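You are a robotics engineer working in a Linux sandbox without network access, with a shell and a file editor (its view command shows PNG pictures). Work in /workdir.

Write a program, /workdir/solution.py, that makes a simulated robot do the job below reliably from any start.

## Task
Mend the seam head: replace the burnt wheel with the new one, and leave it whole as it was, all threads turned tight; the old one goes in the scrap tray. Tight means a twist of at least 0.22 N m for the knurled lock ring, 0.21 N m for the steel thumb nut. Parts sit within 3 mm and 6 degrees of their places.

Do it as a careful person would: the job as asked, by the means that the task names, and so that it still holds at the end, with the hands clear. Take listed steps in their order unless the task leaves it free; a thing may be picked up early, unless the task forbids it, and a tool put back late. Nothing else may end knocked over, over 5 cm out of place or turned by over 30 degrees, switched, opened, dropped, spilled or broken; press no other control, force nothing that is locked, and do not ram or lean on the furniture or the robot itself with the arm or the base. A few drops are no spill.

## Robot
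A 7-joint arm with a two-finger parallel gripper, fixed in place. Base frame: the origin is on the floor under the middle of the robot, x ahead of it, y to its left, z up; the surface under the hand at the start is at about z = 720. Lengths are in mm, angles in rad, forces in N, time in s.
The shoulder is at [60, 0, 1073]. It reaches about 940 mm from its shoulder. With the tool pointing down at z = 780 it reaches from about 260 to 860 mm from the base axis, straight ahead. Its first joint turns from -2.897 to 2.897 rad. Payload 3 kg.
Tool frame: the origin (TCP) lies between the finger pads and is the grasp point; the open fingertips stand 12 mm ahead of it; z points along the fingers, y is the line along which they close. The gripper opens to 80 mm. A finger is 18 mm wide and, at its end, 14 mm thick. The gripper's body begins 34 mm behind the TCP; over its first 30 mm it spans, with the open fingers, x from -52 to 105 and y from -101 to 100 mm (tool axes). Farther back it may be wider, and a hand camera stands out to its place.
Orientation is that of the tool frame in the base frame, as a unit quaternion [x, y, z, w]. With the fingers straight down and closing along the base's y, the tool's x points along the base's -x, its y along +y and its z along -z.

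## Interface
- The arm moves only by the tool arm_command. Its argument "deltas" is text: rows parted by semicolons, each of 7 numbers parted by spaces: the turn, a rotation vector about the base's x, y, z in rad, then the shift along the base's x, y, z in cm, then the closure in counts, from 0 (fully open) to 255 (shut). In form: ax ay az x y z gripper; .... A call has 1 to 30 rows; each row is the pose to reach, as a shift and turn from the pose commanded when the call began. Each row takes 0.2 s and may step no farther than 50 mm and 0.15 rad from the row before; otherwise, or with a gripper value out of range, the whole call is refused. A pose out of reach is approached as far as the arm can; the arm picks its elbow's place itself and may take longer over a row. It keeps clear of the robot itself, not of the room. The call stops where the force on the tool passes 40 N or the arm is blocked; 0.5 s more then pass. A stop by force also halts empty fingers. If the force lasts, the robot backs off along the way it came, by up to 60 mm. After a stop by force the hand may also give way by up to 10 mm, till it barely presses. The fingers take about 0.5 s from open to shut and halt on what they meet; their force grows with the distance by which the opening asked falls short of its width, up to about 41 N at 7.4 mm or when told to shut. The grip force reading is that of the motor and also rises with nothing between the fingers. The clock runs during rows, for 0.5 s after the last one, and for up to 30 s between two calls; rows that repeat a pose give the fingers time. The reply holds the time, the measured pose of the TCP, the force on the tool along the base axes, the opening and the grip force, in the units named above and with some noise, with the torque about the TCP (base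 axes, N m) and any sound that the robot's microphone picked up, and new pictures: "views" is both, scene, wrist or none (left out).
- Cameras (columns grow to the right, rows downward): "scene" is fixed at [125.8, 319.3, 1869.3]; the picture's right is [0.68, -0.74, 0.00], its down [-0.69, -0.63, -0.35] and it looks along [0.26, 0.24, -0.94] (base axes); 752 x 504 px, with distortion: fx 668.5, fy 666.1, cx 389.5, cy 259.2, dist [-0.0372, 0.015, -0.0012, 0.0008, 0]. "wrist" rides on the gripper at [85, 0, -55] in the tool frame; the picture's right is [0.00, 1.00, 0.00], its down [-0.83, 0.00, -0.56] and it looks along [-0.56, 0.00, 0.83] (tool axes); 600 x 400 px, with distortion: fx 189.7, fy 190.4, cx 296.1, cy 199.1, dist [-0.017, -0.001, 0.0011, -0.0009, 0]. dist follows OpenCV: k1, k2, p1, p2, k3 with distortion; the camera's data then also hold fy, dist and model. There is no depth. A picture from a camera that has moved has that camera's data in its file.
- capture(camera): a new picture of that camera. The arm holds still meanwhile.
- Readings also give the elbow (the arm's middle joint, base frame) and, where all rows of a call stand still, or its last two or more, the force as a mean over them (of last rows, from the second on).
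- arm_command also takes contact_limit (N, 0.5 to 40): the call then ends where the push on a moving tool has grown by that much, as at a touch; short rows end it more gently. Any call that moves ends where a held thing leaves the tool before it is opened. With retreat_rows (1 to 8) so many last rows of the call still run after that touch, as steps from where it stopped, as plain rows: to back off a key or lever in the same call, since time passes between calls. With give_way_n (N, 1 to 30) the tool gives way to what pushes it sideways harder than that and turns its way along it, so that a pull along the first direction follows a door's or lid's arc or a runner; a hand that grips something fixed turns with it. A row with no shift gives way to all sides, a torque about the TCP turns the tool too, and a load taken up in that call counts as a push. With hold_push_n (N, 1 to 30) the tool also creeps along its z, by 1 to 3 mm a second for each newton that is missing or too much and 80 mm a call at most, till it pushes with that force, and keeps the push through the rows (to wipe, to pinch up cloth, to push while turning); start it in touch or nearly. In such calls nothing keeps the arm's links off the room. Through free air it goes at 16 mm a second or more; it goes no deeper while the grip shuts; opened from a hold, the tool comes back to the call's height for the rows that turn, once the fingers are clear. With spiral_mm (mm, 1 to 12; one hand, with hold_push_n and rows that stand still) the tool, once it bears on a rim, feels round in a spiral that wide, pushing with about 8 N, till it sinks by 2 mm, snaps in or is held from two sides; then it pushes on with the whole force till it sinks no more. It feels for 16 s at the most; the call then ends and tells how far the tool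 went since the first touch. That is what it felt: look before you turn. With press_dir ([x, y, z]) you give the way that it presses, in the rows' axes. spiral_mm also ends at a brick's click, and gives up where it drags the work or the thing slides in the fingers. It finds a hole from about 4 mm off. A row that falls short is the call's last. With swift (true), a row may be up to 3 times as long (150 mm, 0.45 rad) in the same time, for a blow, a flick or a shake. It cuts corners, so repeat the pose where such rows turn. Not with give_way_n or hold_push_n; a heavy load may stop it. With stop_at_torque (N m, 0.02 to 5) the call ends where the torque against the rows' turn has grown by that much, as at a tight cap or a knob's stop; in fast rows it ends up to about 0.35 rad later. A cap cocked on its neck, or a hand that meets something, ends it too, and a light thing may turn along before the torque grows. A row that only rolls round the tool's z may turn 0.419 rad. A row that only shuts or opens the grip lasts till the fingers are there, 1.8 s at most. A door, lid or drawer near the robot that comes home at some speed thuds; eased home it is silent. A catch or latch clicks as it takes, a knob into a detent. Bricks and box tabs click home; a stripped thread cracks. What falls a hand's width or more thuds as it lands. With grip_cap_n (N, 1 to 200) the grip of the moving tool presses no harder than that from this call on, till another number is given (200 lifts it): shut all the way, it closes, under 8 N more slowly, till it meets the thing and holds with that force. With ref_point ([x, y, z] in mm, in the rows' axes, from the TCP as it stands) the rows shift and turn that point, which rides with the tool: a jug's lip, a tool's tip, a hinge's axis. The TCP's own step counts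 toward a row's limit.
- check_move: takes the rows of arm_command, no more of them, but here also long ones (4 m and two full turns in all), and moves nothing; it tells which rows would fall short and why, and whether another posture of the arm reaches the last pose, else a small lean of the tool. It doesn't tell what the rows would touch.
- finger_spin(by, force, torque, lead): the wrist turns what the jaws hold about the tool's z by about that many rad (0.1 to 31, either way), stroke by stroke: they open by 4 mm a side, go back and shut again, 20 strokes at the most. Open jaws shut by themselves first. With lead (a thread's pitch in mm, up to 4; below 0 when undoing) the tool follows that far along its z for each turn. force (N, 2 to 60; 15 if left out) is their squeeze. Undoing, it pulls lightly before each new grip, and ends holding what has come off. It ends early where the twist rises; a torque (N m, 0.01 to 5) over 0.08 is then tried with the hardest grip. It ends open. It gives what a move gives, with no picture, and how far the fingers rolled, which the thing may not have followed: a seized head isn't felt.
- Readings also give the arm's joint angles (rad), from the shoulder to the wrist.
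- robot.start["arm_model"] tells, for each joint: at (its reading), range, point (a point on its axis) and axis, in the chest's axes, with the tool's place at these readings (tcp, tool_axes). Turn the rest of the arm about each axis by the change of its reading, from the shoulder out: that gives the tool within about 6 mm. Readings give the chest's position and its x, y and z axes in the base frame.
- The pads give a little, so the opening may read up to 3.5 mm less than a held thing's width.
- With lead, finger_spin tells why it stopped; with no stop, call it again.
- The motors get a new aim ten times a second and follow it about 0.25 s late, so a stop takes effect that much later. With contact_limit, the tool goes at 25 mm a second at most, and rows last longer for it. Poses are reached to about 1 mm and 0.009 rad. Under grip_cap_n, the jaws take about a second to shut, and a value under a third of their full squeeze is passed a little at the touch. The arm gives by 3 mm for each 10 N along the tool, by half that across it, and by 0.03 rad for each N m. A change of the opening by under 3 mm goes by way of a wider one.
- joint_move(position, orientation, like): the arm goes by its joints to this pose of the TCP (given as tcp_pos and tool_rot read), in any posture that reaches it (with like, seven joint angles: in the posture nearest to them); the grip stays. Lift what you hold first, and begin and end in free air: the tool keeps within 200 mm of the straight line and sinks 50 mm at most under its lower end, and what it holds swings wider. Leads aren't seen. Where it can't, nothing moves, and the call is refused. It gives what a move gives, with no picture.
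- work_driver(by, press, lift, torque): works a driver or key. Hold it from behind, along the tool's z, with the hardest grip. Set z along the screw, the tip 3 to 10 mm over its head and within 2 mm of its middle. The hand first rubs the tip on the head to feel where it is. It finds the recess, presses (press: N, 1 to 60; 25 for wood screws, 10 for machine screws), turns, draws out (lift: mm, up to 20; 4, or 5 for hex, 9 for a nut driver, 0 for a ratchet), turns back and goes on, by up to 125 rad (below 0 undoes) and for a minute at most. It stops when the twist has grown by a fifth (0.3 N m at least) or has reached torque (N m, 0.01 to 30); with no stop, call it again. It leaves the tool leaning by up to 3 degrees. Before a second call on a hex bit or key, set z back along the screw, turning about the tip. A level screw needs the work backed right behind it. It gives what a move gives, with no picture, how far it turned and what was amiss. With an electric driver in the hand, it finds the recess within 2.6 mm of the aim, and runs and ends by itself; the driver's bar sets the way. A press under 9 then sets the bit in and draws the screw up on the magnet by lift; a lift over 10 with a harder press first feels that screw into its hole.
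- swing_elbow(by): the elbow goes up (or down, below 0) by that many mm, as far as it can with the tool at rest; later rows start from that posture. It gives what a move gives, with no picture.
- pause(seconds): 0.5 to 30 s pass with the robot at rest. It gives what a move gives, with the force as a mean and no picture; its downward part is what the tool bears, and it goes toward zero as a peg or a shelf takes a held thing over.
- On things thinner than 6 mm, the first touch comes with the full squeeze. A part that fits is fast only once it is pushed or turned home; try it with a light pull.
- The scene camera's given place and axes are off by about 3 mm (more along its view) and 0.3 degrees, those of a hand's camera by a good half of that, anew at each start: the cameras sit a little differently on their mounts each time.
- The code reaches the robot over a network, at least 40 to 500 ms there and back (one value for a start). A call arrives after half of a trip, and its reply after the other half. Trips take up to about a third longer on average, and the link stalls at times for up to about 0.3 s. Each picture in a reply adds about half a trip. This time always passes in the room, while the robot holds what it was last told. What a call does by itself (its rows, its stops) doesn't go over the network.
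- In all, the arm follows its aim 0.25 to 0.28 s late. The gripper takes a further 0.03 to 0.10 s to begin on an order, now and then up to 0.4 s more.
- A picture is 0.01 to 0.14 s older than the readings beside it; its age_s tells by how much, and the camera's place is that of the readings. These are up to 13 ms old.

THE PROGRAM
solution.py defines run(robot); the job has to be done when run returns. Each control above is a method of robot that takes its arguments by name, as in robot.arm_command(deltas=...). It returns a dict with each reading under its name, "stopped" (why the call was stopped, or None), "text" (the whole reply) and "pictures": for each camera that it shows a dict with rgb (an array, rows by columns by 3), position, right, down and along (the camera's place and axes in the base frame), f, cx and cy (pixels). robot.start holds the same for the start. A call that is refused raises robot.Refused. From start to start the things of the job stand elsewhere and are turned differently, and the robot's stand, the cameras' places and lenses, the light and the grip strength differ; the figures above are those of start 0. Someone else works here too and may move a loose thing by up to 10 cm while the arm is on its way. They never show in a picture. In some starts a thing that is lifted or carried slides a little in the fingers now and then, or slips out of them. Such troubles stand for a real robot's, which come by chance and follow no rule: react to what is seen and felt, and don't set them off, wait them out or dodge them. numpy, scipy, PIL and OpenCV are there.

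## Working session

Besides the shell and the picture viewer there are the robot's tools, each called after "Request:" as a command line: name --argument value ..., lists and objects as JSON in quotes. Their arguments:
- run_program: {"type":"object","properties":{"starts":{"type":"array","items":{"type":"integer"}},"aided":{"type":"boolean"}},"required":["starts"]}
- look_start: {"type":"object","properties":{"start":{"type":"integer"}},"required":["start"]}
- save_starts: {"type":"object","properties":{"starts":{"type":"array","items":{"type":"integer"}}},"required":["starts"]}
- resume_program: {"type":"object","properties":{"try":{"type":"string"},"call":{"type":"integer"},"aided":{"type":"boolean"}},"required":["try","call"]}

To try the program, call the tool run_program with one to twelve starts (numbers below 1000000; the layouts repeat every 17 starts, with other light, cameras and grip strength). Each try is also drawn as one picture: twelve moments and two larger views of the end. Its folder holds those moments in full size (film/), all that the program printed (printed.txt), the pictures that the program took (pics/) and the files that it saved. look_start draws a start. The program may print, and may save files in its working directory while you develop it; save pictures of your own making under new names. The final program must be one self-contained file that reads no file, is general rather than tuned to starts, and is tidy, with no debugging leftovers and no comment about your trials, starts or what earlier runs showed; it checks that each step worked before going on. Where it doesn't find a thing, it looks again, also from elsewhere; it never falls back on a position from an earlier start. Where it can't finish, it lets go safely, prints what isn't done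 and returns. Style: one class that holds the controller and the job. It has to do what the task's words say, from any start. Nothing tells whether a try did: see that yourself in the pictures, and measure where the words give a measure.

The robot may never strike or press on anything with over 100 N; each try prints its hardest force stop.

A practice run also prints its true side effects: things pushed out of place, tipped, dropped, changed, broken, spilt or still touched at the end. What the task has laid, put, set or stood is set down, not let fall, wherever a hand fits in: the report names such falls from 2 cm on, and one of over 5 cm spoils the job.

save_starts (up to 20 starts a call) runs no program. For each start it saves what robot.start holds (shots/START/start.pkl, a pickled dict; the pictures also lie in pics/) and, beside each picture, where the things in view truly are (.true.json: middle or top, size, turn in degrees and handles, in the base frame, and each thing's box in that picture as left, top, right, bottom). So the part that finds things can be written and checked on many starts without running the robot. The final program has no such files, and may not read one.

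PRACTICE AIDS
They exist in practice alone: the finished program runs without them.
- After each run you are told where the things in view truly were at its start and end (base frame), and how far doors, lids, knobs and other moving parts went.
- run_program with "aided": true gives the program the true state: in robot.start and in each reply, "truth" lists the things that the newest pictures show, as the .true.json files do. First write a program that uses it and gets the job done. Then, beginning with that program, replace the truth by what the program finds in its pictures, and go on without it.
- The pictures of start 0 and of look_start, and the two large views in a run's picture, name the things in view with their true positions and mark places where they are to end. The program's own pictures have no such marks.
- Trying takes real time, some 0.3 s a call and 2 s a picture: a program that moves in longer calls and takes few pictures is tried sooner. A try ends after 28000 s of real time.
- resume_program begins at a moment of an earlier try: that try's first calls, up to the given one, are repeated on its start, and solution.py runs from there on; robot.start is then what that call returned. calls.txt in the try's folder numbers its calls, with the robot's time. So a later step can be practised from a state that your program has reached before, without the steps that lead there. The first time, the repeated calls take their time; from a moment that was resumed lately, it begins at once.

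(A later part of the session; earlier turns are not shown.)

```bash
cd /workdir && ./lg 019_start2 338 400 190; echo ...; ./lg 019_start2 490 536 190
```

```text
338 731.4 fit/rise [645.8 -0.1 940.9 179.9 44.4] e [-1.1 -0.5 0.4 0. -0.1] F [-0.3,0.1,-0.7] Tz 0.01 w 49.8 0.0
===== knurled lock ring fit call 338 t 731.4 17:24:22
340 733.0 pick_up/jaws [646. -0.4 940.7 179.9 44.5] e [-0.9 -0.8 0.2 0. 0. ] F [-1.0,-0.3,-0.7] Tz 0.04 w 79.7 0.0
342 736.5 pick_up/travel [647.2 -0.5 940. 180.2 -0.3] e [0.3 -0.9 -0.5 0.3 -0.3] F [0.1,0.0,0.4] Tz 0.02 w 79.7 0.0 q [-1.105,0.691,1.22,2.007,-0.773,1.023,-2.646]
343 740.3 pick_up/travel [450.3 160.7 941.7 90.2 -0.3] e [0.2 0.2 1.2 0.1 -0.3] F [0.4,-0.3,0.0] Tz -0.05 w 79.7 0.2 q [-1.721,0.316,2.072,2.618,-0.417,0.723,-0.88]
344 742.4 pick_up/travel [449.7 159.3 787.7 90.2 -0.2] e [-0.4 -1.2 -1.8 0.1 -0.2] F [-0.9,0.1,0.4] Tz -0.04 w 79.7 0.0 q [-1.892,-0.422,2.436,2.569,0.857,0.367,-1.806]
 PIC 16 wrist pick_up
 spot [451.22 161.59 720.51 -1.18] 0.8
 LOCATE knurled lock ring True [450.95 161.1 720.51 -1.18] err [0.95 0.1 1.01] yaw 44.6 tilt 0
346 744.3 pick_up/close_on/jaws [449.9 159.5 788.2 90.2 -0.2] e [-0.2 -1. -1.3 0.1 -0.2] F [-0.9,0.4,-0.1] Tz -0.04 w 53.7 0.1
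347 747.8 pick_up/close_on/lower [451.5 161.3 740.4 90.2 -0.2] e [0.5 0.2 0.9 0.1 -0.2] F [-0.5,0.7,0.5] Tz -0.02 w 53.7 0.2
348 749.1 pick_up/close_on/jaws [451.5 161.5 740.7 90.1 -0.3] e [0.5 0.4 1.2 -0. -0.3] F [-1.4,0.2,0.2] Tz 0.0 w 40.3 34.1
349 751.8 pick_up/lift/rise [449. 159.2 939.9 90.2 -0.2] e [-2. -1.9 -0.6 0.1 -0.2] F [0.3,-0.4,-1.6] Tz -0.01 w 40.3 33.9
351 755.1 fit/travel [650.6 -0.3 938.4 112.4 -0.1] e [0.1 -0.4 -2.1 -0.1 -0.1] F [0.9,-0.1,-1.6] Tz -0.01 w 40.3 34.4 q [-0.913,0.492,0.974,2.023,-0.522,0.899,-1.616]
352 756.9 fit/travel [649.9 0.4 921.7 112.4 -0.6] e [-0.6 0.3 -1. -0.1 -0.2] F [0.2,0.3,-0.3] Tz 0.01 w 40.3 33.9 q [-0.895,0.52,0.948,2.032,-0.545,0.867,-1.604]
 PIC 17 wrist fit/see_grip/see_grip
 GRIP knurled lock ring (array([0.31,0.81,-0.03,-0. ,0. ]),(0.835820895522388)) namespace(offset=array([-0.12,-0.6 ,20.23]),turn=(2.7488778561341576),lean=(-0.010826713640059441)) err [0.34 
354 759.2 fit [650.4 -1.1 911.5 112.4 -0.5] e [0.2 -0.2 0.8 -0.1 0.1] F [0.3,-0.2,-1.3] Tz 0.0 w 40.3 34.1
355 763.9 fit/lower [650. -0.5 859.8 112.4 -0.6] e [-0.2 0.4 11.1 -0.1 0. ] F [0.1,0.7,-1.3] Tz -0.02 w 40.3 34.3 ST 19
356 765.9 fit/lower [650. -0.1 852.9 112.6 -0.9] e [-0.2 0.8 4.2 0.1 -0.3] F [-3.6,-0.1,-0.2] Tz -0.03 w 40.3 34.0 ST 6
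357 767.2 fit/lower [650. -0.1 852.9 112.6 -0.9] e [-0.2 0.8 4.2 0.1 -0.3] F [-6.0,-0.1,2.1] Tz 0.02 w 40.3 33.6 ST 2
358 770.6 fit/screw/regrip [651.7 -0.9 852.3 157.6 0.2] e [1. -0.6 0.8 0.1 0.2] F [3.6,2.4,1.1] Tz -0.01 w 40.3 34.3
359 773.3 fit/screw/wind [648.3 -0.8 851.6 22.3 0.5] e [-2.4 -0.5 1.5 -0.2 0.5] F [-12.8,-0.5,5.1] Tz 0.01 w 40.3 34.2
360 777.7 fit/screw/regrip [652. -1. 851.5 157.7 0.1] e [1.3 -0.7 0.6 0.2 0.1] F [0.1,0.2,-0.8] Tz 0.02 w 40.3 34.1
361 780.4 fit/screw/wind [647.9 -0.9 851. 22.5 0.5] e [-2.8 -0.6 1.4 -0. 0.5] F [-14.1,0.1,4.6] Tz 0.04 w 40.3 34.4
362 784.7 fit/screw/regrip [650.8 -0.1 849.9 157.6 0.1] e [0.1 0.2 -0.5 0.1 0.1] F [-0.3,2.8,-0.4] Tz 0.0 w 40.3 34.0
363 787.1 fit/screw/wind [649.4 -0.3 849.3 22.1 -0.1] e [-1.3 0. 0.3 -0.4 -0.1] F [-10.4,3.4,2.9] Tz 0.04 w 40.3 34.0
364 791.5 fit/screw/regrip [651.3 -0.5 849.7 157.7 0.3] e [0.6 -0.2 -0.1 0.2 0.3] F [-0.2,3.5,0.4] Tz 0.0 w 40.3 34.2
365 793.7 fit/screw/wind [648.4 -0.6 849.1 22.1 0.2] e [-2.3 -0.3 -0.1 -0.4 0.2] F [-13.3,3.6,2.4] Tz -0.03 w 40.3 34.3
366 798.2 fit/screw/regrip [651.7 -0.6 849.3 157.7 0.2] e [1. -0.3 0.1 0.2 0.2] F [0.3,1.9,0.1] Tz -0.02 w 40.3 33.5
367 800.5 fit/screw/wind [648.4 -0.6 848.7 22.3 0.2] e [-2.3 -0.3 0. -0.2 0.2] F [-13.0,2.4,2.8] Tz 0.05 w 40.3 33.8
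368 805.3 fit/screw/regrip [652.4 -1.1 847.9 157.7 0.1] e [1.7 -0.8 -0.8 0.2 0.1] F [-0.2,-0.5,0.7] Tz 0.04 w 40.3 33.9
369 807.6 fit/screw/wind [649.1 -2.4 847.7 74. -0.3] e [-1.6 -2.1 -0.4 51.5 -0.3] F [-1.0,-0.7,0.0] Tz 0.03 w 40.3 33.8 ST 6: the torque grew by the a
370 808.9 fit/screw/wind [649.1 -2.4 847.7 72.2 0.2] e [-1.6 -2.1 -0.6 0.5 0.2] F [-7.9,-3.6,2.1] Tz 0.17 w 40.3 33.7
371 810.2 fit/screw/wind [649. -2.3 847.7 69.9 0.2] e [-1.7 -2. -0.6 0.5 0.2] F [-10.6,-3.7,0.0] Tz 0.08 w 40.3 33.2
372 811.5 fit/screw/wind [648.9 -2.3 847.7 67.6 0.2] e [-1.8 -2. -0.6 0.5 0.2] F [-10.0,-6.0,2.2] Tz 0.17 w 40.3 33.3
373 812.8 fit/screw/wind [648.8 -2.2 847.7 65.2 0.2] e [-1.9 -1.9 -0.6 0.4 0.2] F [-10.9,-6.1,3.0] Tz 0.2 w 40.3 33.7
374 814.1 fit/screw/wind [648.7 -2.2 847.7 63.1 0.2] e [-2. -1.9 -0.6 0.6 0.2] F [-7.9,-5.4,2.9] Tz 0.21 w 40.3 33.7
375 815.4 fit/screw/wind [648.6 -2.1 847.7 60.5 0.2] e [-2.1 -1.8 -0.6 0.3 0.2] F [-7.1,-7.3,1.9] Tz 0.15 w 40.3 33.9
376 816.7 fit/screw/wind [648.7 -2.3 848. 58.3 0.2] e [-2. -2. -0.3 0.4 0.2] F [-7.2,-5.8,-0.2] Tz 0.17 w 40.3 33.9
377 818.0 fit/screw/wind [648.6 -2.2 848. 56.2 0.3] e [-2.1 -1.9 -0.3 0.5 0.3] F [-7.5,-7.5,-0.2] Tz 0.06 w 40.3 33.9
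378 820.1 fit/screw/wind [647.7 -1. 847.8 24.6 0.4] e [-3. -0.7 -0.3 2.1 0.4] F [1.3,0.2,-0.6] Tz -0.07 w 40.3 33.8 ST 3: the torque grew by the a
379 821.4 fit/screw/wind [647.7 -0.9 847.8 22.6 0.4] e [-3. -0.6 -0.3 0.1 0.4] F [-9.0,-2.0,2.6] Tz 0.11 w 40.3 33.7
380 825.3 fit/screw/regrip [650.7 -0.1 847.7 157.5 0.2] e [0. 0.2 -0.4 0. 0.2] F [-1.1,-1.7,0.3] Tz 0.04 w 40.3 34.1
381 826.5 fit/screw/wind [650.7 -0.1 847.7 155.2 0.2] e [0. 0.2 -0.4 -0. 0.2] F [-3.5,-0.5,1.6] Tz 0.05 w 40.3 33.8
382 827.8 fit/screw/wind [650.7 -0.1 847.7 153. 0.2] e [0. 0.2 -0.4 0.1 0.2] F [-1.1,-0.4,0.1] Tz -0.03 w 40.3 33.8
383 830.2 fit/screw/wind [650.2 -0.5 847.7 88.1 -0.2] e [-0.5 -0.2 -0.4 65.5 -0.2] F [-1.1,-0.2,0.3] Tz 0.04 w 40.3 34.1 ST 5: the torque grew by the a
384 831.5 fit/screw/wind [650.2 -0.5 847.7 85.5 -0.2] e [-0.5 -0.2 -0.4 -0.2 -0.2] F [-2.9,-2.2,-0.7] Tz 0.02 w 40.3 33.9
385 832.8 fit/screw/wind [650.2 -0.5 847.7 83.7 -0.2] e [-0.5 -0.2 -0.4 0.2 -0.2] F [-4.4,-0.8,-1.1] Tz 0.0 w 40.3 34.0
386 834.1 fit/screw/wind [649.9 -0.7 847.8 81.2 -0.2] e [-0.8 -0.4 -0.3 0.1 -0.2] F [-4.2,-1.2,-1.7] Tz 0.09 w 40.3 34.5
387 835.7 fit/screw/wind [649.5 -0.3 847.8 22.4 -0.2] e [-1.2 0. -0.3 -0.1 -0.2] F [-3.1,0.2,-0.1] Tz 0.09 w 40.3 33.8
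388 839.8 fit/screw/regrip [650.6 -0.2 848.5 157.3 0.1] e [-0.1 0.1 0.4 -0.2 0.1] F [-0.2,0.1,0.3] Tz 0.0 w 40.3 34.1
389 842.0 fit/screw/wind [649.4 -0.4 848. 22.3 0.1] e [-1.3 -0.1 -0.1 -0.2 0.1] F [-7.4,3.3,1.8] Tz -0.08 w 40.3 33.9
390 845.1 fit/screw/regrip [649.3 -0.8 849.2 149.9 0.4] e [-1.4 -0.5 1.1 -7.6 0.4] F [-0.6,-0.1,1.1] Tz -0.01 w 54.5 0.1 ST 8
!!! Trying again: the fingers lost the knurled lock ring.
391 846.3 jaws [649.7 -1.5 848. 151.4 0.3] e [0.4 -0.7 -1.2 1.5 -0.1] F [0.6,-0.3,-0.1] Tz -0.05 w 54.5 0.0
392 848.0 take_off/travel/rise [650.1 -0.8 938.9 151.3 0.3] e [0.8 0. -1.6 1.4 -0.1] F [0.0,-0.6,0.2] Tz 0.0 w 54.5 0.0 q [-0.935,0.501,0.998,2.028,-0.545,0.897,-2.281]
394 852.8 take_off/travel [651.4 -1.1 939.1 24. -0.3] e [0.7 -0.8 -1.4 1.5 -0.3] F [0.4,-0.1,0.1] Tz -0.02 w 54.5 0.1 q [-0.588,0.349,0.611,2.044,-0.264,0.822,-0.244]
395 853.9 take_off/travel [650.3 -0.5 910.1 24.1 -0.4] e [-0.4 -0.2 -0.4 1.6 -0.4] F [0.9,0.2,0.5] Tz 0.01 w 54.5 0.0 q [-0.565,0.398,0.581,2.059,-0.305,0.764,-0.218]
396 858.4 take_off/close_on/lower [650.4 0.2 847.7 24.1 -0.4] e [-0.3 0.5 -0.8 1.6 -0.4] F [-1.5,-0.5,2.3] Tz 0.03 w 54.5 0.1 ST 16
397 859.5 take_off/close_on/lower [651.2 -0.5 848.7 22.5 0.2] e [0.5 -0.2 0.2 -0. 0.2] F [0.6,0.4,-0.3] Tz 0.01 w 54.5 0.1
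398 861.2 take_off/close_on/lower [651.3 -0. 848. 22.6 0.2] e [0.6 0.3 3.5 0.1 0.2] F [0.5,-0.7,0.8] Tz 0.0 w 54.5 0.0 ST 4
399 862.6 take_off/close_on/lower [651.5 -0. 847.9 22.6 0.2] e [0.8 0.3 3.4 0.1 0.2] F [-1.1,0.8,0.7] Tz -0.04 w 54.5 0.1 ST 2
400 863.7 take_off/close_on [651.4 -1.3 847.8 22.6 0.2] e [-0.1 -1.3 -0.5 0. 0. ] F [0.6,0.2,0.4] Tz -0.01 w 54.5 0.1
...
490 1068.9 fit [651. -2. 908.4 113. 0.1] e [0.7 -1.5 -0.7 0.2 0. ] F [-0.3,-0.5,-1.7] Tz 0.0 w 40.6 34.2
491 1073.7 fit/lower [650.1 -0.6 858.9 113. 0. ] e [-0.2 -0.1 11.8 0.2 -0.1] F [-0.3,1.0,-1.6] Tz -0.02 w 40.6 33.6 ST 19
492 1075.7 fit/lower [649.9 0.5 851.2 112.6 0. ] e [-0.4 1. 4.1 -0.2 -0.1] F [1.0,1.0,-2.7] Tz 0.03 w 40.6 34.6 ST 6
493 1077.1 fit/lower [649.9 0.5 851.2 112.6 0. ] e [-0.4 1. 4.1 -0.2 -0.1] F [-1.0,0.6,0.6] Tz 0.01 w 40.6 33.4 ST 3
494 1080.0 fit/screw/regrip [651.3 -0.5 851.7 157.9 0.2] e [0.6 -0.2 0.2 0.3 0.2] F [0.7,2.1,-0.5] Tz -0.03 w 40.6 33.7
495 1082.3 fit/screw/wind [648.7 -0.5 851.3 22.5 0.2] e [-2. -0.2 1.2 -0. 0.2] F [-7.9,4.3,2.9] Tz 0.05 w 40.6 34.2
496 1087.1 fit/screw/regrip [651.4 -0.6 850.6 157.9 0.3] e [0.7 -0.3 -0.3 0.3 0.3] F [0.5,2.6,-0.4] Tz 0.01 w 40.6 33.8
497 1089.3 fit/screw/wind [648.8 -0.5 850.3 22.5 0.3] e [-1.9 -0.2 0.7 -0. 0.3] F [-5.9,4.8,-0.3] Tz -0.03 w 40.6 34.2
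498 1093.7 fit/screw/regrip [651.5 -0.6 850.3 157.6 0.5] e [0.8 -0.3 -0.1 0.1 0.5] F [0.3,3.7,0.0] Tz 0.01 w 40.6 33.9
499 1096.0 fit/screw/wind [648.6 -0.7 849.9 22.6 0.4] e [-2.1 -0.4 0.9 0.1 0.4] F [-6.7,3.2,1.5] Tz -0.01 w 40.6 34.1
500 1100.4 fit/screw/regrip [651.6 -0.5 849.5 157.7 0.4] e [0.9 -0.2 -0.3 0.2 0.4] F [0.3,3.0,1.0] Tz -0.02 w 40.6 34.1
501 1102.7 fit/screw/wind [648.4 -0.9 849.3 22.4 0.5] e [-2.3 -0.6 0. -0.1 0.5] F [-10.0,3.5,0.7] Tz 0.1 w 40.6 33.9
502 1107.0 fit/screw/regrip [651.7 -0.5 850.4 157.7 0.4] e [1. -0.2 1.1 0.2 0.4] F [0.1,1.7,0.4] Tz -0.04 w 40.6 34.1
503 1109.4 fit/screw/wind [648.3 -0.6 849.7 22.4 0.5] e [-2.4 -0.3 1. -0.1 0.5] F [-15.5,3.6,6.5] Tz 0.05 w 40.6 34.1
504 1113.8 fit/screw/regrip [651. -0.4 849.8 157.7 0.2] e [0.3 -0.1 1.1 0.2 0.2] F [0.9,2.7,0.8] Tz -0.04 w 40.6 33.8
505 1116.1 fit/screw/wind [649.1 -0.5 849.3 22.7 0.1] e [-1.6 -0.2 1. 0.2 0.1] F [-6.7,5.3,3.4] Tz 0.05 w 40.6 34.0
506 1120.5 fit/screw/regrip [651.8 -0.7 849.5 157.9 0.5] e [1.1 -0.4 1.2 0.3 0.5] F [0.6,2.1,0.3] Tz -0.02 w 40.6 34.3
507 1122.8 fit/screw/wind [648.2 -1. 848.8 22.4 0.1] e [-2.5 -0.7 0.5 -0.1 0.1] F [-10.2,2.4,2.8] Tz 0.05 w 40.6 33.9
508 1127.1 fit/screw/regrip [652. -0.7 848.5 157.7 0.4] e [1.3 -0.4 0.2 0.2 0.4] F [3.1,1.9,0.3] Tz -0.04 w 40.6 33.6
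509 1129.4 fit/screw/wind [648. -0.7 847.9 22.4 0.2] e [-2.7 -0.4 -0.4 -0.1 0.2] F [-12.1,1.4,1.1] Tz 0.02 w 40.6 34.2
510 1133.8 fit/screw/regrip [652. -1. 848. 157.7 0.2] e [1.3 -0.7 -0.3 0.2 0.2] F [0.6,2.9,0.0] Tz -0.06 w 40.6 33.6
511 1136.5 fit/screw/wind [647.8 -1.1 847.7 22.4 0.2] e [-2.9 -0.8 -0.6 -0.1 0.2] F [-9.5,3.4,1.2] Tz 0.08 w 40.6 34.4
512 1140.9 fit/screw/regrip [651.8 -0.7 848. 157.9 0.5] e [1.1 -0.4 -0.3 0.3 0.5] F [-0.2,2.2,-0.1] Tz -0.02 w 40.6 34.0
513 1143.2 fit/screw/wind [648.3 -0.7 847.9 22.6 0.3] e [-2.4 -0.4 -0.4 0.1 0.3] F [-9.8,3.1,2.8] Tz 0.04 w 40.6 33.6
514 1147.1 fit/screw/regrip [651.4 -0.7 848. 157.7 0.3] e [0.7 -0.4 -0.3 0.2 0.3] F [-0.2,2.2,0.2] Tz -0.01 w 39.9 33.7
515 1150.2 fit/screw/wind [648.5 -0.3 847.9 22.5 -0. ] e [-2.2 0. -0.4 -0. -0. ] F [-7.5,4.3,1.9] Tz 0.14 w 39.9 34.1
516 1155.0 fit/screw/regrip [651.1 -0.7 848.3 157.6 0.3] e [0.4 -0.4 0. 0.1 0.3] F [-0.1,2.7,0.9] Tz -0.05 w 39.9 33.9
517 1156.2 fit/screw/wind [651.1 -0.7 848.3 155.5 0.3] e [0.4 -0.4 0. 0.3 0.3] F [-0.1,1.9,-0.5] Tz 0.02 w 39.9 34.3
518 1158.5 fit/screw/wind [648.8 -0.7 847.8 22.5 0.2] e [-1.9 -0.4 -0.5 -0. 0.2] F [-7.2,4.4,1.3] Tz 0.04 w 39.9 34.2
519 1162.8 fit/screw/regrip [651.2 -0.6 848.7 157.6 0.4] e [0.5 -0.3 0.4 0.1 0.4] F [0.3,3.1,-0.5] Tz -0.06 w 39.9 33.9
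520 1165.1 fit/screw/wind [648.7 -0.5 848.1 22.3 0.4] e [-2. -0.2 -0.2 -0.2 0.4] F [-7.0,3.8,1.2] Tz 0.05 w 39.9 33.8
521 1169.5 fit/screw/regrip [652. -0.8 848.3 157.7 0.5] e [1.3 -0.5 0. 0.2 0.5] F [-0.5,2.5,0.0] Tz -0.05 w 39.9 33.9
522 1172.0 fit/screw/wind [648.4 -0.8 847.7 22.5 0.7] e [-2.3 -0.5 -0.6 -0. 0.7] F [-11.1,2.7,3.6] Tz 0.1 w 40.1 34.0
523 1175.9 fit/screw/regrip [652. -0.6 848.8 157.9 0.3] e [1.3 -0.3 0.5 0.3 0.3] F [-0.1,3.5,-0.6] Tz 0.01 w 40.1 33.9
524 1179.3 fit/screw/wind [648.2 -0.6 848.3 22.4 0.6] e [-2.5 -0.3 0. -0.1 0.6] F [-7.9,1.8,2.7] Tz 0.04 w 40.3 33.7
525 1183.8 fit/screw/regrip [651.1 -0.7 848.9 157.7 0.4] e [0.4 -0.4 0.6 0.2 0.4] F [0.0,0.2,-0.3] Tz 0.02 w 40.3 33.8
526 1187.2 fit/screw/wind [649.1 -1.1 848.4 39.7 0.4] e [-1.6 -0.8 0.1 17.2 0.4] F [0.4,2.8,0.0] Tz -0.2 w 40.1 33.9 ST 13: the torque grew by the 
527 1188.5 fit/screw/wind [649.1 -1.1 848.4 38.5 0.3] e [-1.6 -0.8 0.1 1.1 0.3] F [-5.4,0.9,2.0] Tz 0.23 w 40.1 34.2
528 1189.8 fit/screw/wind [649.1 -1. 848.4 36.5 0.3] e [-1.6 -0.7 0.1 1.3 0.3] F [-9.1,0.0,2.4] Tz 0.25 w 40.1 33.9
529 1191.1 fit/screw/wind [649. -1. 848.3 34.2 0.3] e [-1.7 -0.7 0. 1.3 0.3] F [-9.3,-1.2,0.5] Tz 0.3 w 40.1 33.6
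530 1192.4 fit/screw/wind [649. -0.9 848.3 31.8 0.3] e [-1.7 -0.6 0. 1.2 0.3] F [-7.4,0.6,0.7] Tz 0.3 w 40.1 33.6
531 1193.7 fit/screw/wind [649. -0.8 848.3 29.4 0.3] e [-1.7 -0.5 0. 1.2 0.3] F [-8.5,-1.3,1.3] Tz 0.37 w 40.1 33.5
532 1194.9 fit/screw/wind [649.1 -0.8 848.3 27.3 0.4] e [-1.6 -0.5 0. 1.3 0.4] F [-8.9,-2.5,2.9] Tz 0.34 w 40.4 33.8
533 1196.2 fit/screw/wind [649.1 -0.7 848.3 25.2 0.4] e [-1.6 -0.4 0. 1.5 0.4] F [-8.3,-2.5,3.0] Tz 0.41 w 40.4 34.6
534 1197.5 fit/screw/wind [649.1 -0.7 848.3 23.9 0.2] e [-1.6 -0.4 0. 1.4 0.2] F [-5.0,-1.1,-1.2] Tz 0.36 w 40.4 34.3
535 1199.2 fit/jaws [649.1 -0.7 848.3 24. 0.2] e [-1.6 -0.4 0. 1.5 0.2] F [-0.3,0.3,-0.8] Tz 0.02 w 54.2 0.1
536 1200.9 fit/rise [651.4 -1.5 941.4 23.1 0.1] e [0.7 -1.2 0.9 0.6 0.1] F [1.1,0.0,-0.3] Tz 0.0 w 54.2 0.1
===== water swivel fit call 536 t 1200.9 17:33:06
```

```bash
cd /workdir && ./lg 019_start2 278 296 200; ./lg 019_start2 306 319 200;  ./lg 019_start2 330 338 200; ./lg 019_start2 547 555 200; ./lg 019_start2 566 619 300
```

```text
279 621.1 fit/travel [650. -2.7 940.1 180.4 45.1] e [1.5 -2.4 -0.4 0.1 0. ] F [-0.3,0.6,-5.4] Tz 0.0 w 45.4 34.1 q [-0.309,0.297,0.246,2.058,-2.787,-0.01,-0.464]
280 622.2 fit/travel [650. -1.2 928.2 180.7 45.2] e [1.5 -0.9 0.5 0.3 0.1] F [0.2,2.1,-4.9] Tz -0.07 w 45.4 33.7 q [-0.377,0.323,0.314,2.07,-2.759,0.023,-0.515]
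 PIC 11 wrist fit/see_grip/see_grip
 GRIP new wheel (array([-0.33,-1.42,-0.25,-0.01,0. ]),(0.926605504587156)) namespace(offset=array([-16.76,1.41,19.23]),turn=(1.5905333515056985),lean=(0.7858030389536637)) err [0.84 -0.65 0.76] yaw 0.
282 624.4 fit [649.5 0.3 916.1 181.5 45.1] e [0.6 -0.8 0.1 0.3 0. ] F [0.4,1.1,-5.4] Tz 0.02 w 45.4 33.3
283 631.3 fit/lower [648.3 1.3 826.8 181.5 45.1] e [-0.6 0.2 0.8 0.3 0. ] F [0.5,0.4,-5.9] Tz -0.01 w 45.4 33.8
284 632.7 fit/lower [648.7 1. 826. 181.6 45.1] e [-0.2 -0.1 24. 0.5 0. ] F [-0.7,-1.3,-5.0] Tz -0.01 w 45.4 34.1 ST 2
285 634.1 fit/lower [648.4 0.4 825. 181.6 45.1] e [-0.5 -0.7 23. 0.5 0. ] F [-1.1,-2.9,-5.1] Tz -0.05 w 45.4 34.6 ST 3
286 636.0 fit/lower [648.6 0. 819.4 181.2 45. ] e [-0.3 -1.1 17.4 0. 0. ] F [0.4,-1.9,-5.6] Tz 0.0 w 45.4 33.7 ST 5
287 637.4 fit/lower [649.1 0.2 817.9 181.3 45. ] e [0.2 -0.9 15.9 0.2 0. ] F [-0.3,-0.7,-6.5] Tz 0.01 w 45.4 34.0 ST 3
288 639.0 fit/lower [648.8 0.4 815.4 181.3 45.2] e [-0.1 -0.7 13.4 0.2 0.2] F [-0.1,-1.1,-4.8] Tz 0.0 w 45.3 34.5 ST 4
289 640.5 fit/lower [648.7 0.6 812.5 181.3 45. ] e [-0.2 -0.5 10.5 0.1 0. ] F [1.8,-2.2,-6.8] Tz 0.01 w 45.3 33.9 ST 3
290 642.1 fit/lower [648.7 0.4 811.4 181.3 45.2] e [-0.2 -0.7 9.4 0.1 0.2] F [-0.3,-3.0,-5.7] Tz -0.04 w 45.3 33.8 ST 3
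291 643.4 fit/lower [649. -0. 810. 180.8 45. ] e [0.1 -1.1 8. -0.4 0. ] F [-2.5,-3.7,-5.2] Tz -0.03 w 45.3 34.2 ST 2
292 645.0 fit/lower [648.9 0.2 808.9 181. 45. ] e [0. -0.9 6.9 -0.1 0. ] F [0.4,-3.5,-4.3] Tz 0.01 w 45.3 34.4 ST 3
293 646.5 fit/lower [649.2 0.3 806.4 181. 45. ] e [0.3 -0.8 4.4 -0.1 0. ] F [-2.5,-1.5,-6.5] Tz 0.01 w 45.3 34.6 ST 3
294 648.0 fit/lower [649.2 0.4 806.3 181.2 45. ] e [0.3 -0.7 4.3 0. 0. ] F [-1.3,-0.2,-6.4] Tz -0.02 w 45.3 33.8 ST 3
295 649.6 fit/jaws [649.9 1.5 807.2 181.2 45. ] e [0.7 1.1 0.9 0.1 0. ] F [-0.9,-0.3,-1.0] Tz -0.01 w 58.3 0.1
296 651.7 fit/rise [649.8 3.7 940.1 181.2 44.9] e [0.6 3.3 -0.4 0.1 -0.1] F [-0.5,-0.5,-0.6] Tz -0.01 w 58.3 0.1
===== clamp flange fit call 296 t 651.7 17:23:19
306 668.9 pick_up/lift/rise [449.8 264.1 940.3 90.4 44.9] e [-2.3 2.1 -0.2 0.2 -0.1] F [-0.2,-0.8,-1.9] Tz -0.06 w 51.3 33.4
308 673.2 fit/travel [646.6 2.5 938.5 180.4 45. ] e [-0.3 2.8 -2. 0.1 0. ] F [-0.1,-0.2,-1.6] Tz -0.01 w 51.3 34.6 q [-0.611,0.318,0.52,2.121,-2.506,0.045,-0.827]
309 674.2 fit/travel [646.3 2.9 919.2 180.4 45. ] e [-0.6 3.2 0.3 0.1 0. ] F [-0.4,-0.2,-1.5] Tz -0.02 w 51.3 34.3 q [-0.635,0.361,0.553,2.124,-2.559,0.093,-0.794]
 PIC 13 wrist fit/see_grip/see_grip
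 GRIP clamp flange (array([0.22,-0.68,-0.45,-0. ,0. ]),(0.9868421052631579)) namespace(offset=array([-9.1 ,0.68,14.72]),turn=(3.14933178882422),lean=(0.7858252083204318)) err [1.29 -0.77 0.36] yaw -5.
311 676.3 fit [646. 1.4 907.6 180.2 45. ] e [-0.7 1.1 0.3 -0.2 0. ] F [-0.4,-0.2,-1.3] Tz 0.0 w 51.3 34.2
312 681.4 fit/lower [646.9 0.3 850.8 180.2 45. ] e [0.2 -0. 32.5 -0.2 0. ] F [-1.9,-4.1,-1.3] Tz -0.03 w 51.3 34.0 ST 21
313 684.4 fit/lower [646.7 0.4 835. 180.3 45.2] e [0. 0.1 19.7 -0.2 0.2] F [1.3,-4.0,-1.7] Tz -0.02 w 51.3 34.2 ST 10
314 686.5 fit/lower [646.2 0.4 827.4 180.8 45.2] e [-0.5 0.1 12.1 0.4 0.2] F [1.6,-2.8,-1.1] Tz 0.01 w 51.3 33.9 ST 6
315 688.1 fit/lower [646.5 0.6 824.5 180.7 45.2] e [-0.2 0.3 9.2 0.2 0.2] F [1.5,-2.9,-2.2] Tz 0.0 w 51.3 33.9 ST 4
316 690.2 fit/lower [646.4 0.2 819.1 180.2 44.9] e [-0.3 -0.1 3.8 -0.2 -0.1] F [2.5,-3.3,-0.3] Tz -0.03 w 51.3 33.9 ST 5
317 691.6 fit/lower [646.6 0.3 818.9 180.4 45. ] e [-0.1 -0. 3.6 -0. 0. ] F [-1.4,-3.4,0.1] Tz 0.0 w 51.3 33.8 ST 2
318 693.2 fit/jaws [646. 1.7 817.9 180.4 45. ] e [-0.6 1.4 -1. 0. 0. ] F [0.8,-0.2,-0.1] Tz 0.0 w 64.3 0.1
319 695.1 fit/rise [644.9 2. 940. 180.4 44.9] e [-1.7 1.7 -0.5 -0. -0.1] F [-0.2,-1.0,-0.2] Tz 0.03 w 64.3 0.0
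===== fibre washer fit call 319 t 695.1 17:23:56
331 716.9 fit/travel [648.2 0.3 938.5 180.3 44.5] e [1. 0.6 -2. 0.2 -0.3] F [0.9,0.2,0.5] Tz 0.01 w 38.7 34.1 q [-0.565,0.318,0.469,2.103,-2.513,0.021,-0.812]
332 717.9 fit/travel [648.3 0.1 918.1 180.2 44.6] e [1.1 0.4 -0.6 0.1 -0.3] F [-0.5,0.3,0.4] Tz -0.01 w 38.7 33.9 q [-0.595,0.365,0.508,2.107,-2.566,0.072,-0.78]
 PIC 15 wrist fit/see_grip/see_grip
 GRIP fibre washer (array([-0.22,0.75,-0.11,-0. ,0. ]),(0.9571428571428572)) namespace(offset=array([-9.2 ,-0.75,13.85]),turn=(3.142574211393764),lean=(0.7774995400879688)) err [0.46 -0.1 0.28] yaw 0.
334 720.0 fit [647.4 0.9 906.6 180.3 44.6] e [-0.1 2. -0.2 0.2 0. ] F [0.4,-0.7,0.0] Tz -0.01 w 38.7 34.3
335 726.5 fit/lower [647.1 -0.2 830.4 180.2 44.6] e [-0.4 0.9 3.6 0.1 0. ] F [-0.3,0.8,1.4] Tz 0.0 w 38.7 34.1 ST 27
336 727.9 fit/lower [646.9 0.4 830.4 179.9 44.5] e [-0.6 1.5 3.6 -0.1 -0. ] F [-0.1,0.2,0.8] Tz -0.04 w 38.7 34.1 ST 2
337 729.5 fit/jaws [646.9 0.9 830.5 179.9 44.5] e [0. 0.5 0.1 0. 0. ] F [-0.9,-0.4,-1.3] Tz 0.02 w 49.8 0.0
338 731.4 fit/rise [645.8 -0.1 940.9 179.9 44.4] e [-1.1 -0.5 0.4 0. -0.1] F [-0.3,0.1,-0.7] Tz 0.01 w 49.8 0.0
===== knurled lock ring fit call 338 t 731.4 17:24:22
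548 1219.9 fit/travel [653.1 -0.8 940.5 91.1 -0.2] e [2.4 -0.2 -0. 0.6 -0.2] F [-0.2,0.7,-0.5] Tz -0.01 w 33.4 34.1 q [-0.36,0.311,0.374,2.039,-0.148,0.815,-1.491]
549 1220.9 fit/travel [651.1 1.3 917.7 91. 0.2] e [0.4 1.9 -0.6 0.5 0.1] F [0.4,-0.8,0.1] Tz -0.01 w 33.4 34.1 q [-0.346,0.346,0.36,2.054,-0.176,0.77,-1.466]
 PIC 21 wrist fit/see_grip/see_grip
 GRIP water swivel (array([0.91,-0.14,-0.2 ,-0. ,0. ]),(0.8947368421052632)) namespace(offset=array([-0.15,-0.9 ,15.99]),turn=(1.5795671517407583),lean=(0.002035251301050537)) err [1. 0.42 0.71] yaw 4
551 1223.0 fit [649.8 0.6 906.5 91. 0.3] e [0. 1. 0. 0.5 0.2] F [-0.1,0.1,-2.5] Tz 0.01 w 33.4 33.9
552 1227.8 fit/lower [649.8 -0.2 857.7 91. 0.3] e [0. 0.2 3.2 0.5 0.2] F [-1.0,0.3,1.1] Tz -0.03 w 33.4 33.9 ST 18
553 1229.2 fit/lower [649.8 -0.2 857.7 91. 0.3] e [0. 0.2 3.2 0.5 0.2] F [-0.4,0.1,0.0] Tz 0.03 w 33.4 34.1 ST 2
554 1230.4 fit/jaws [651.1 -0.1 857.7 91. 0.3] e [1.3 0.1 0. 0. -0. ] F [0.2,0.5,0.1] Tz 0.01 w 48.1 0.0
555 1232.1 fit/rise [649.9 -1.1 940.9 91. 0.2] e [0.1 -0.9 0.4 -0. -0.2] F [0.6,0.2,-0.8] Tz -0.02 w 48.1 0.1
===== bearing bridge fit call 555 t 1232.1 17:33:42
567 1250.9 fit/travel [648.6 -1.1 939.3 89.6 -0.3] e [-2.1 -1.9 -1.2 -0.5 -0.3] F [-0.8,-1.1,-1.4] Tz 0.0 w 29.8 33.4 q [-0.539,0.332,0.557,2.051,-0.229,0.822,-1.414]
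568 1252.0 fit/travel [648.6 -1.1 926.2 89.7 -0.2] e [-2.1 -1.9 -1.5 -0.4 0.1] F [-0.3,-1.1,-2.2] Tz -0.03 w 29.8 34.1 q [-0.529,0.353,0.546,2.058,-0.246,0.796,-1.401]
 PIC 23 wrist fit/see_grip/see_grip
 GRIP bearing bridge (array([0.71,0.36,0.11,0. ,-0. ]),(0.9578947368421052)) namespace(offset=array([0.83,-0.71,15.07]),turn=(1.5717976721478488),lean=(-0.003340576672466494)) err [0.28 0.13 0.12] yaw -0.4 tilt 0
570 1254.4 fit [650.5 0.4 915. 89.7 -0.3] e [0.6 -0.1 -0.6 -0.4 -0.1] F [-0.1,0.0,-2.2] Tz 0.01 w 29.8 33.9
571 1258.2 fit/lower [649.7 0.9 882.9 89.7 -0.3] e [-0.2 0.4 4.3 -0.4 -0.1] F [-0.6,-0.6,-2.1] Tz -0.06 w 29.8 34.0 ST 13
572 1259.7 fit/lower [650.2 1.1 882.8 90.1 -0.3] e [0.3 0.6 4.2 0. -0.1] F [-0.4,0.5,-0.5] Tz 0.05 w 29.8 34.0 ST 3
573 1260.8 fit/jaws [650.3 -0.1 882.7 90.1 -0.2] e [0.1 -1.2 -0.1 0. 0.1] F [0.6,1.1,-0.5] Tz 0.02 w 45.9 0.1
574 1262.3 fit/rise [648.9 0.4 939.8 90.1 -0.2] e [-1.3 -0.7 -0.7 0. 0.1] F [-0.7,-0.2,0.4] Tz 0.01 w 45.9 0.1
===== left thumb nut fit call 574 t 1262.3 17:34:18
576 1263.9 pick_up/jaws [649.1 0.3 939.7 90.1 -0.2] e [-1.1 -0.8 -0.8 0. 0.1] F [0.3,-0.5,-0.4] Tz -0.05 w 80.0 0.1
578 1266.0 pick_up/travel [489.5 77.3 942.1 90. -0.2] e [-0.5 -2. 1.6 0.1 -0.2] F [0.3,0.4,-0.5] Tz 0.02 w 80.0 0.0 q [-0.471,-0.155,0.661,2.588,0.155,0.674,-1.506]
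579 1267.7 pick_up/travel [489.7 79. 789.7 90.2 -0.2] e [-0.3 -0.3 1.7 0.2 -0.2] F [0.3,1.0,-0.6] Tz -0.03 w 80.0 0.1 q [-0.34,0.353,0.422,2.562,-0.508,0.29,-1.021]
 PIC 24 wrist pick_up
 spot [491.15 79.41 720.51 -1.18] 0.99
 LOCATE left thumb nut True [490.72 79.23 720.51 -1.18] err [0.72 0.23 0.51] yaw 44.4 tilt 0
581 1269.6 pick_up/close_on/jaws [489.6 79. 789.8 90.2 -0.2] e [-0.4 -0.3 1.8 0.2 -0.2] F [0.0,-0.4,0.1] Tz -0.02 w 42.0 0.0
582 1273.2 pick_up/close_on/lower [490.3 78.7 738.2 90.2 -0.2] e [-0.4 -0.5 0.2 0.2 -0.2] F [0.8,-0.7,0.3] Tz 0.0 w 42.0 0.1
583 1275.0 pick_up/close_on/jaws [490. 78.7 738. 90.2 -0.2] e [-0.7 -0.5 -0. 0.2 -0.2] F [0.0,0.0,-0.3] Tz 0.01 w 27.3 33.6
584 1277.8 pick_up/lift/rise [490.8 78.4 938.7 90.2 -0.2] e [0.1 -0.8 -1.8 0.2 -0.2] F [0.9,-0.7,-0.6] Tz 0.0 w 27.4 33.7
586 1280.0 fit/travel [652.5 86.8 941.3 68. 0.1] e [2.1 2.6 0.8 0.2 0.1] F [-0.3,0.7,-0.4] Tz 0.03 w 27.4 33.8 q [-0.449,0.37,0.627,2.012,-0.293,0.843,-0.841]
587 1281.0 fit/travel [651.2 85.9 931. 68. -0.3] e [0.8 1.7 1. 0.2 -0.1] F [-0.6,0.4,-2.2] Tz -0.01 w 27.4 34.0 q [-0.45,0.384,0.621,2.023,-0.297,0.817,-0.845]
 PIC 25 wrist fit/see_grip/see_grip
 GRIP left thumb nut (array([0.54,0. ,0.02,-0. ,-0. ]),(0.9)) namespace(offset=array([-0.65,-0.5 ,17.48]),turn=(2.752989068517422),lean=(-0.00605642864902572)) err [0.98 0.41 0.52] yaw 44.2 tilt 0
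589 1283.3 fit [650.5 84. 917.4 68. -0.3] e [0.6 -0.2 -0.6 0.2 -0. ] F [-0.6,0.2,-1.1] Tz -0.02 w 27.4 33.9
590 1285.1 fit/lower [650.5 83.9 909.9 68. -0.3] e [0.6 -0.3 9.6 0.2 -0. ] F [-0.9,0.6,-1.1] Tz 0.01 w 27.4 34.7 ST 5
591 1286.7 fit/lower [650. 84. 909.9 68. -0.3] e [0.1 -0.2 9.6 0.2 -0. ] F [0.4,-0.8,-0.4] Tz 0.0 w 27.4 33.7 ST 3
592 1292.7 fit [649.8 84.6 904.7 68. -0.4] e [-0.2 0.6 -5.2 0. -0.1] F [-0.6,0.8,1.1] Tz -0.01 w 27.4 33.8 the tool went since the first touch: [0.0,0.0,0.0] ST 1: it sank and bears again,or is held from two sides; the commanded pose is now the measured one
593 1294.0 fit/lower [649.8 84.6 904.7 68. -0.4] e [0. 0. 4.4 0.2 -0.1] F [-0.1,0.2,0.3] Tz 0.02 w 27.4 33.6 ST 2
594 1296.9 fit/screw/regrip [650.6 84.7 904.5 157.3 0.1] e [-0. 0. 0.2 -0.2 0.1] F [1.5,1.5,0.3] Tz 0.04 w 27.5 33.9
595 1300.0 fit/screw/wind [649.7 85.7 903.7 -68. 0.1] e [-0.9 1. 1. -0.5 0.1] F [-3.5,0.3,1.9] Tz -0.05 w 27.5 33.9
596 1304.8 fit/screw/regrip [651.1 84.7 903.8 157.5 0.1] e [0.5 0. 0.3 0. 0.1] F [-1.4,-2.3,0.8] Tz -0.03 w 27.3 34.3
597 1307.8 fit/screw/wind [649.8 86.1 902.9 -67.7 0.3] e [-0.8 1.4 1. -0.2 0.3] F [-5.9,2.6,3.4] Tz -0.07 w 27.4 33.7
598 1312.5 fit/screw/regrip [650.3 84.6 902.6 157.6 0.2] e [-0.3 -0.1 -0.1 0.1 0.2] F [0.7,0.7,0.6] Tz 0.0 w 27.3 34.5
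599 1315.7 fit/screw/wind [650. 85.4 902. -68.1 0. ] e [-0.6 0.7 0. -0.6 0. ] F [-3.0,-0.1,-0.1] Tz -0.01 w 27.3 33.9
600 1320.0 fit/screw/regrip [651.6 84.5 902.5 157.4 0.1] e [1. -0.2 0.5 -0.1 0.1] F [0.4,0.6,1.1] Tz 0.04 w 27.2 34.2
601 1323.1 fit/screw/wind [649.5 86.5 901.8 -67.8 0.2] e [-1.1 1.8 0.6 -0.3 0.2] F [-8.1,5.0,2.1] Tz -0.02 w 27.3 34.2
602 1328.2 fit/screw/regrip [651.4 84.7 901.6 157.5 0.2] e [0.8 0. 0.4 0. 0.2] F [-0.3,-0.5,0.7] Tz 0.04 w 27.3 33.7
603 1331.3 fit/screw/wind [649.6 86.2 900.9 -68.1 0.1] e [-1. 1.5 0.5 -0.7 0.1] F [-5.5,3.3,1.7] Tz 0.01 w 27.3 34.6
604 1336.0 fit/screw/regrip [651.3 84.4 899.9 157.4 0.3] e [0.7 -0.3 -0.5 -0.1 0.3] F [-0.1,0.8,-0.9] Tz -0.05 w 28.0 34.0
605 1339.0 fit/screw/wind [649.7 86. 899.1 -68.1 0.3] e [-0.9 1.3 -0.5 -0.6 0.3] F [-2.4,1.7,-0.2] Tz -0.04 w 28.0 34.0
606 1343.3 fit/screw/regrip [651.2 84.5 900.1 157.4 0.1] e [0.6 -0.2 0.5 -0.1 0.1] F [0.3,-0.2,1.5] Tz 0.04 w 27.1 34.1
607 1346.4 fit/screw/wind [649.5 86.1 899.4 -67.8 0. ] e [-1.1 1.4 0.6 -0.3 0. ] F [-2.1,4.0,0.0] Tz 0.07 w 27.2 33.9
608 1351.1 fit/screw/regrip [650.8 84.6 898.3 157.5 -0.1] e [0.2 -0.1 -0.5 0. -0.1] F [0.9,0.6,-0.3] Tz 0.0 w 27.5 34.0
609 1354.2 fit/screw/wind [649.5 86. 897.4 -68.2 -0.1] e [-1.1 1.3 -0.6 -0.7 -0.1] F [-5.9,1.4,0.0] Tz -0.04 w 27.5 34.3
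610 1358.7 fit/screw/regrip [651.1 84.6 898.5 157.3 0.1] e [0.5 -0.1 0.5 -0.2 0.1] F [-0.3,2.4,-0.6] Tz 0.04 w 27.2 34.0
611 1363.8 fit/screw/wind [649.7 86. 897.6 -68. 0.1] e [-0.9 1.3 0.3 -0.5 0.1] F [-3.6,3.8,0.1] Tz 0.01 w 27.2 33.7
612 1368.5 fit/screw/regrip [650.9 84.7 897.2 157.5 0.2] e [0.3 0. -0.1 0. 0.2] F [-1.0,-1.4,0.3] Tz 0.0 w 27.5 33.5
613 1372.5 fit/screw/wind [649.3 84.7 896.5 11.3 0.1] e [-1.3 0. -0.5 78.7 0.1] F [-0.9,-0.9,0.3] Tz -0.08 w 27.5 34.0 ST 16: the torque grew by the 
614 1373.7 fit/screw/wind [649.3 84.8 896.5 9.4 0.2] e [-1.3 0.1 -0.5 0.4 0.2] F [-2.6,-1.0,2.3] Tz 0.17 w 27.5 33.7
615 1375.0 fit/screw/wind [649.3 84.8 896.5 7.3 0.2] e [-1.3 0.1 -0.5 0.7 0.2] F [-1.7,-1.3,1.5] Tz 0.13 w 27.5 34.3
616 1376.3 fit/screw/wind [649.3 84.8 896.5 4.8 0.3] e [-1.3 0.1 -0.5 0.4 0.3] F [-2.9,0.4,0.2] Tz 0.39 w 27.5 34.3
617 1377.6 fit/screw/wind [649.4 84.9 896.5 2.9 0.3] e [-1.2 0.2 -0.5 0.8 0.3] F [-3.3,0.5,1.0] Tz 0.4 w 27.5 34.5
618 1379.3 fit/jaws [649.4 84.9 896.5 2.8 0.3] e [-1.2 0.2 -0.5 0.7 0.3] F [-0.6,-0.4,-0.3] Tz 0.01 w 42.6 0.1
619 1380.6 fit/rise [650.7 82.4 939.4 2.2 0.3] e [0.1 -2.3 -1.1 0.1 0.3] F [0.1,-1.2,0.4] Tz -0.03 w 42.6 0.0
===== right thumb nut fit call 619 t 1380.6 17:36:44
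```

```bash
cd /workdir && cat runs/019_start2/printed.txt | tail -20; sed -n 385,392p runs/019_start2/calls.txt | cut -c1-400; cat shots/2/pics/*scene*.true.json | head -c 3000
```

```text
Trying again: the fingers lost the knurled lock ring.
Trying again: the fingers did not close on the knurled lock ring.
Trying again: the fingers lost the knurled lock ring.
Trying again: the fingers lost the knurled lock ring.
The seam head is mended.
385 832.8 s arm_command
386 834.1 s arm_command
387 835.7 s arm_command
388 839.8 s arm_command
389 842.0 s arm_command
390 845.1 s arm_command
391 846.3 s arm_command
392 848.0 s arm_command
{"time_s": 0.0, "things": [{"name": "new wheel", "centre": [667.0, 198.0, 731.0], "size": [89.0, 89.0, 22.0], "yaw": 162.0, "tilt": 0, "foot_top_z": [720.0, 742.0], "box": [231, 228, 284, 277]}, {"name": "clamp flange", "centre": [650.0, 0.0, 808.0], "size": [52.0, 52.0, 12.0], "yaw": -90.0, "tilt": 0, "foot_top_z": [802.0, 814.0], "box": [356, 230, 389, 255]}, {"name": "fibre washer", "centre": [650.0, 0.0, 818.0], "size": [40.0, 40.0, 9.0], "yaw": -90.0, "tilt": 0, "foot_top_z": [814.0, 823.0], "box": [362, 241, 384, 248]}, {"name": "water swivel", "centre": [650.0, 0.0, 854.0], "size": [34.0, 34.0, 24.0], "yaw": -90.0, "tilt": 0, "foot_top_z": [842.0, 866.0], "box": [362, 230, 382, 237]}, {"name": "bearing bridge", "centre": [650.0, 0.0, 873.0], "size": [200.0, 30.0, 12.0], "yaw": -90.0, "tilt": 0, "foot_top_z": [867.0, 879.0], "box": [303, 208, 439, 231]}, {"name": "knurled lock ring", "centre": [650.0, 0.0, 831.0], "size": [44.0, 44.0, 15.0], "yaw": -90.0, "tilt": 0, "foot_top_z": [823.0, 838.0], "box": [357, 230, 386, 247]}, {"name": "steel thumb nut", "centre": [650.0, 85.0, 888.0], "size": [30.0, 30.0, 18.0], "yaw": -90.0, "tilt": 0, "foot_top_z":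 [879.0, 897.0], "box": [302, 204, 323, 225]}, {"name": "steel thumb nut", "centre": [650.0, -85.0, 888.0], "size": [30.0, 30.0, 18.0], "yaw": -90.0, "tilt": 0, "foot_top_z": [879.0, 897.0], "box": [418, 202, 439, 224]}, {"name": "burnt wheel", "centre": [650.0, 0.0, 791.0], "size": [89.0, 89.0, 22.0], "yaw": -90.0, "tilt": 0, "foot_top_z": [780.0, 802.0], "box": [345, 230, 401, 271]}, {"name": "scrap tray", "top": [555.0, -237.0, 724.0], "size": [144.0, 124.0], "yaw": -119.0}]}
```

```bash
cd /workdir && python mont.py /tmp/m.png 2 2.5 170,120,430,330 runs/019_start2/p20.png runs/019_start2/p21.png runs/019_start2/p22.png runs/019_start2/p23.png runs/019_start2/p11.png runs/019_start2/p15.png; cat mont.py
```

```text
import sys,cv2,numpy as np
# usage: mont.py out cols scale [crop x0,y0,x1,y1|-] files...
out,cols,sc,crop=sys.argv[1],int(sys.argv[2]),float(sys.argv[3]),sys.argv[4]
ims=[]
for f in sys.argv[5:]:
    im=cv2.imread(f)
    if crop!='-':
        a,b,c,d=map(int,crop.split(',')); im=im[b:d,a:c]
    im=cv2.resize(im,None,fx=sc,fy=sc,interpolation=cv2.INTER_CUBIC if sc>=1 else cv2.INTER_AREA)
    cv2.putText(im,f.split('/')[-1][:-4],(4,14),0,0.5,(0,255,0),1)
    ims.append(im)
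h=max(i.shape[0] for i in ims);w=max(i.shape[1] for i in ims)
ims=[np.pad(i,((0,h-i.shape[0]),(0,w-i.shape[1]),(0,0))) for i in ims]
while len(ims)%cols: ims.append(np.zeros_like(ims[0]))
cv2.imwrite(out,np.vstack([np.hstack(ims[i:i+cols]) for i in range(0,len(ims),cols)]))
```

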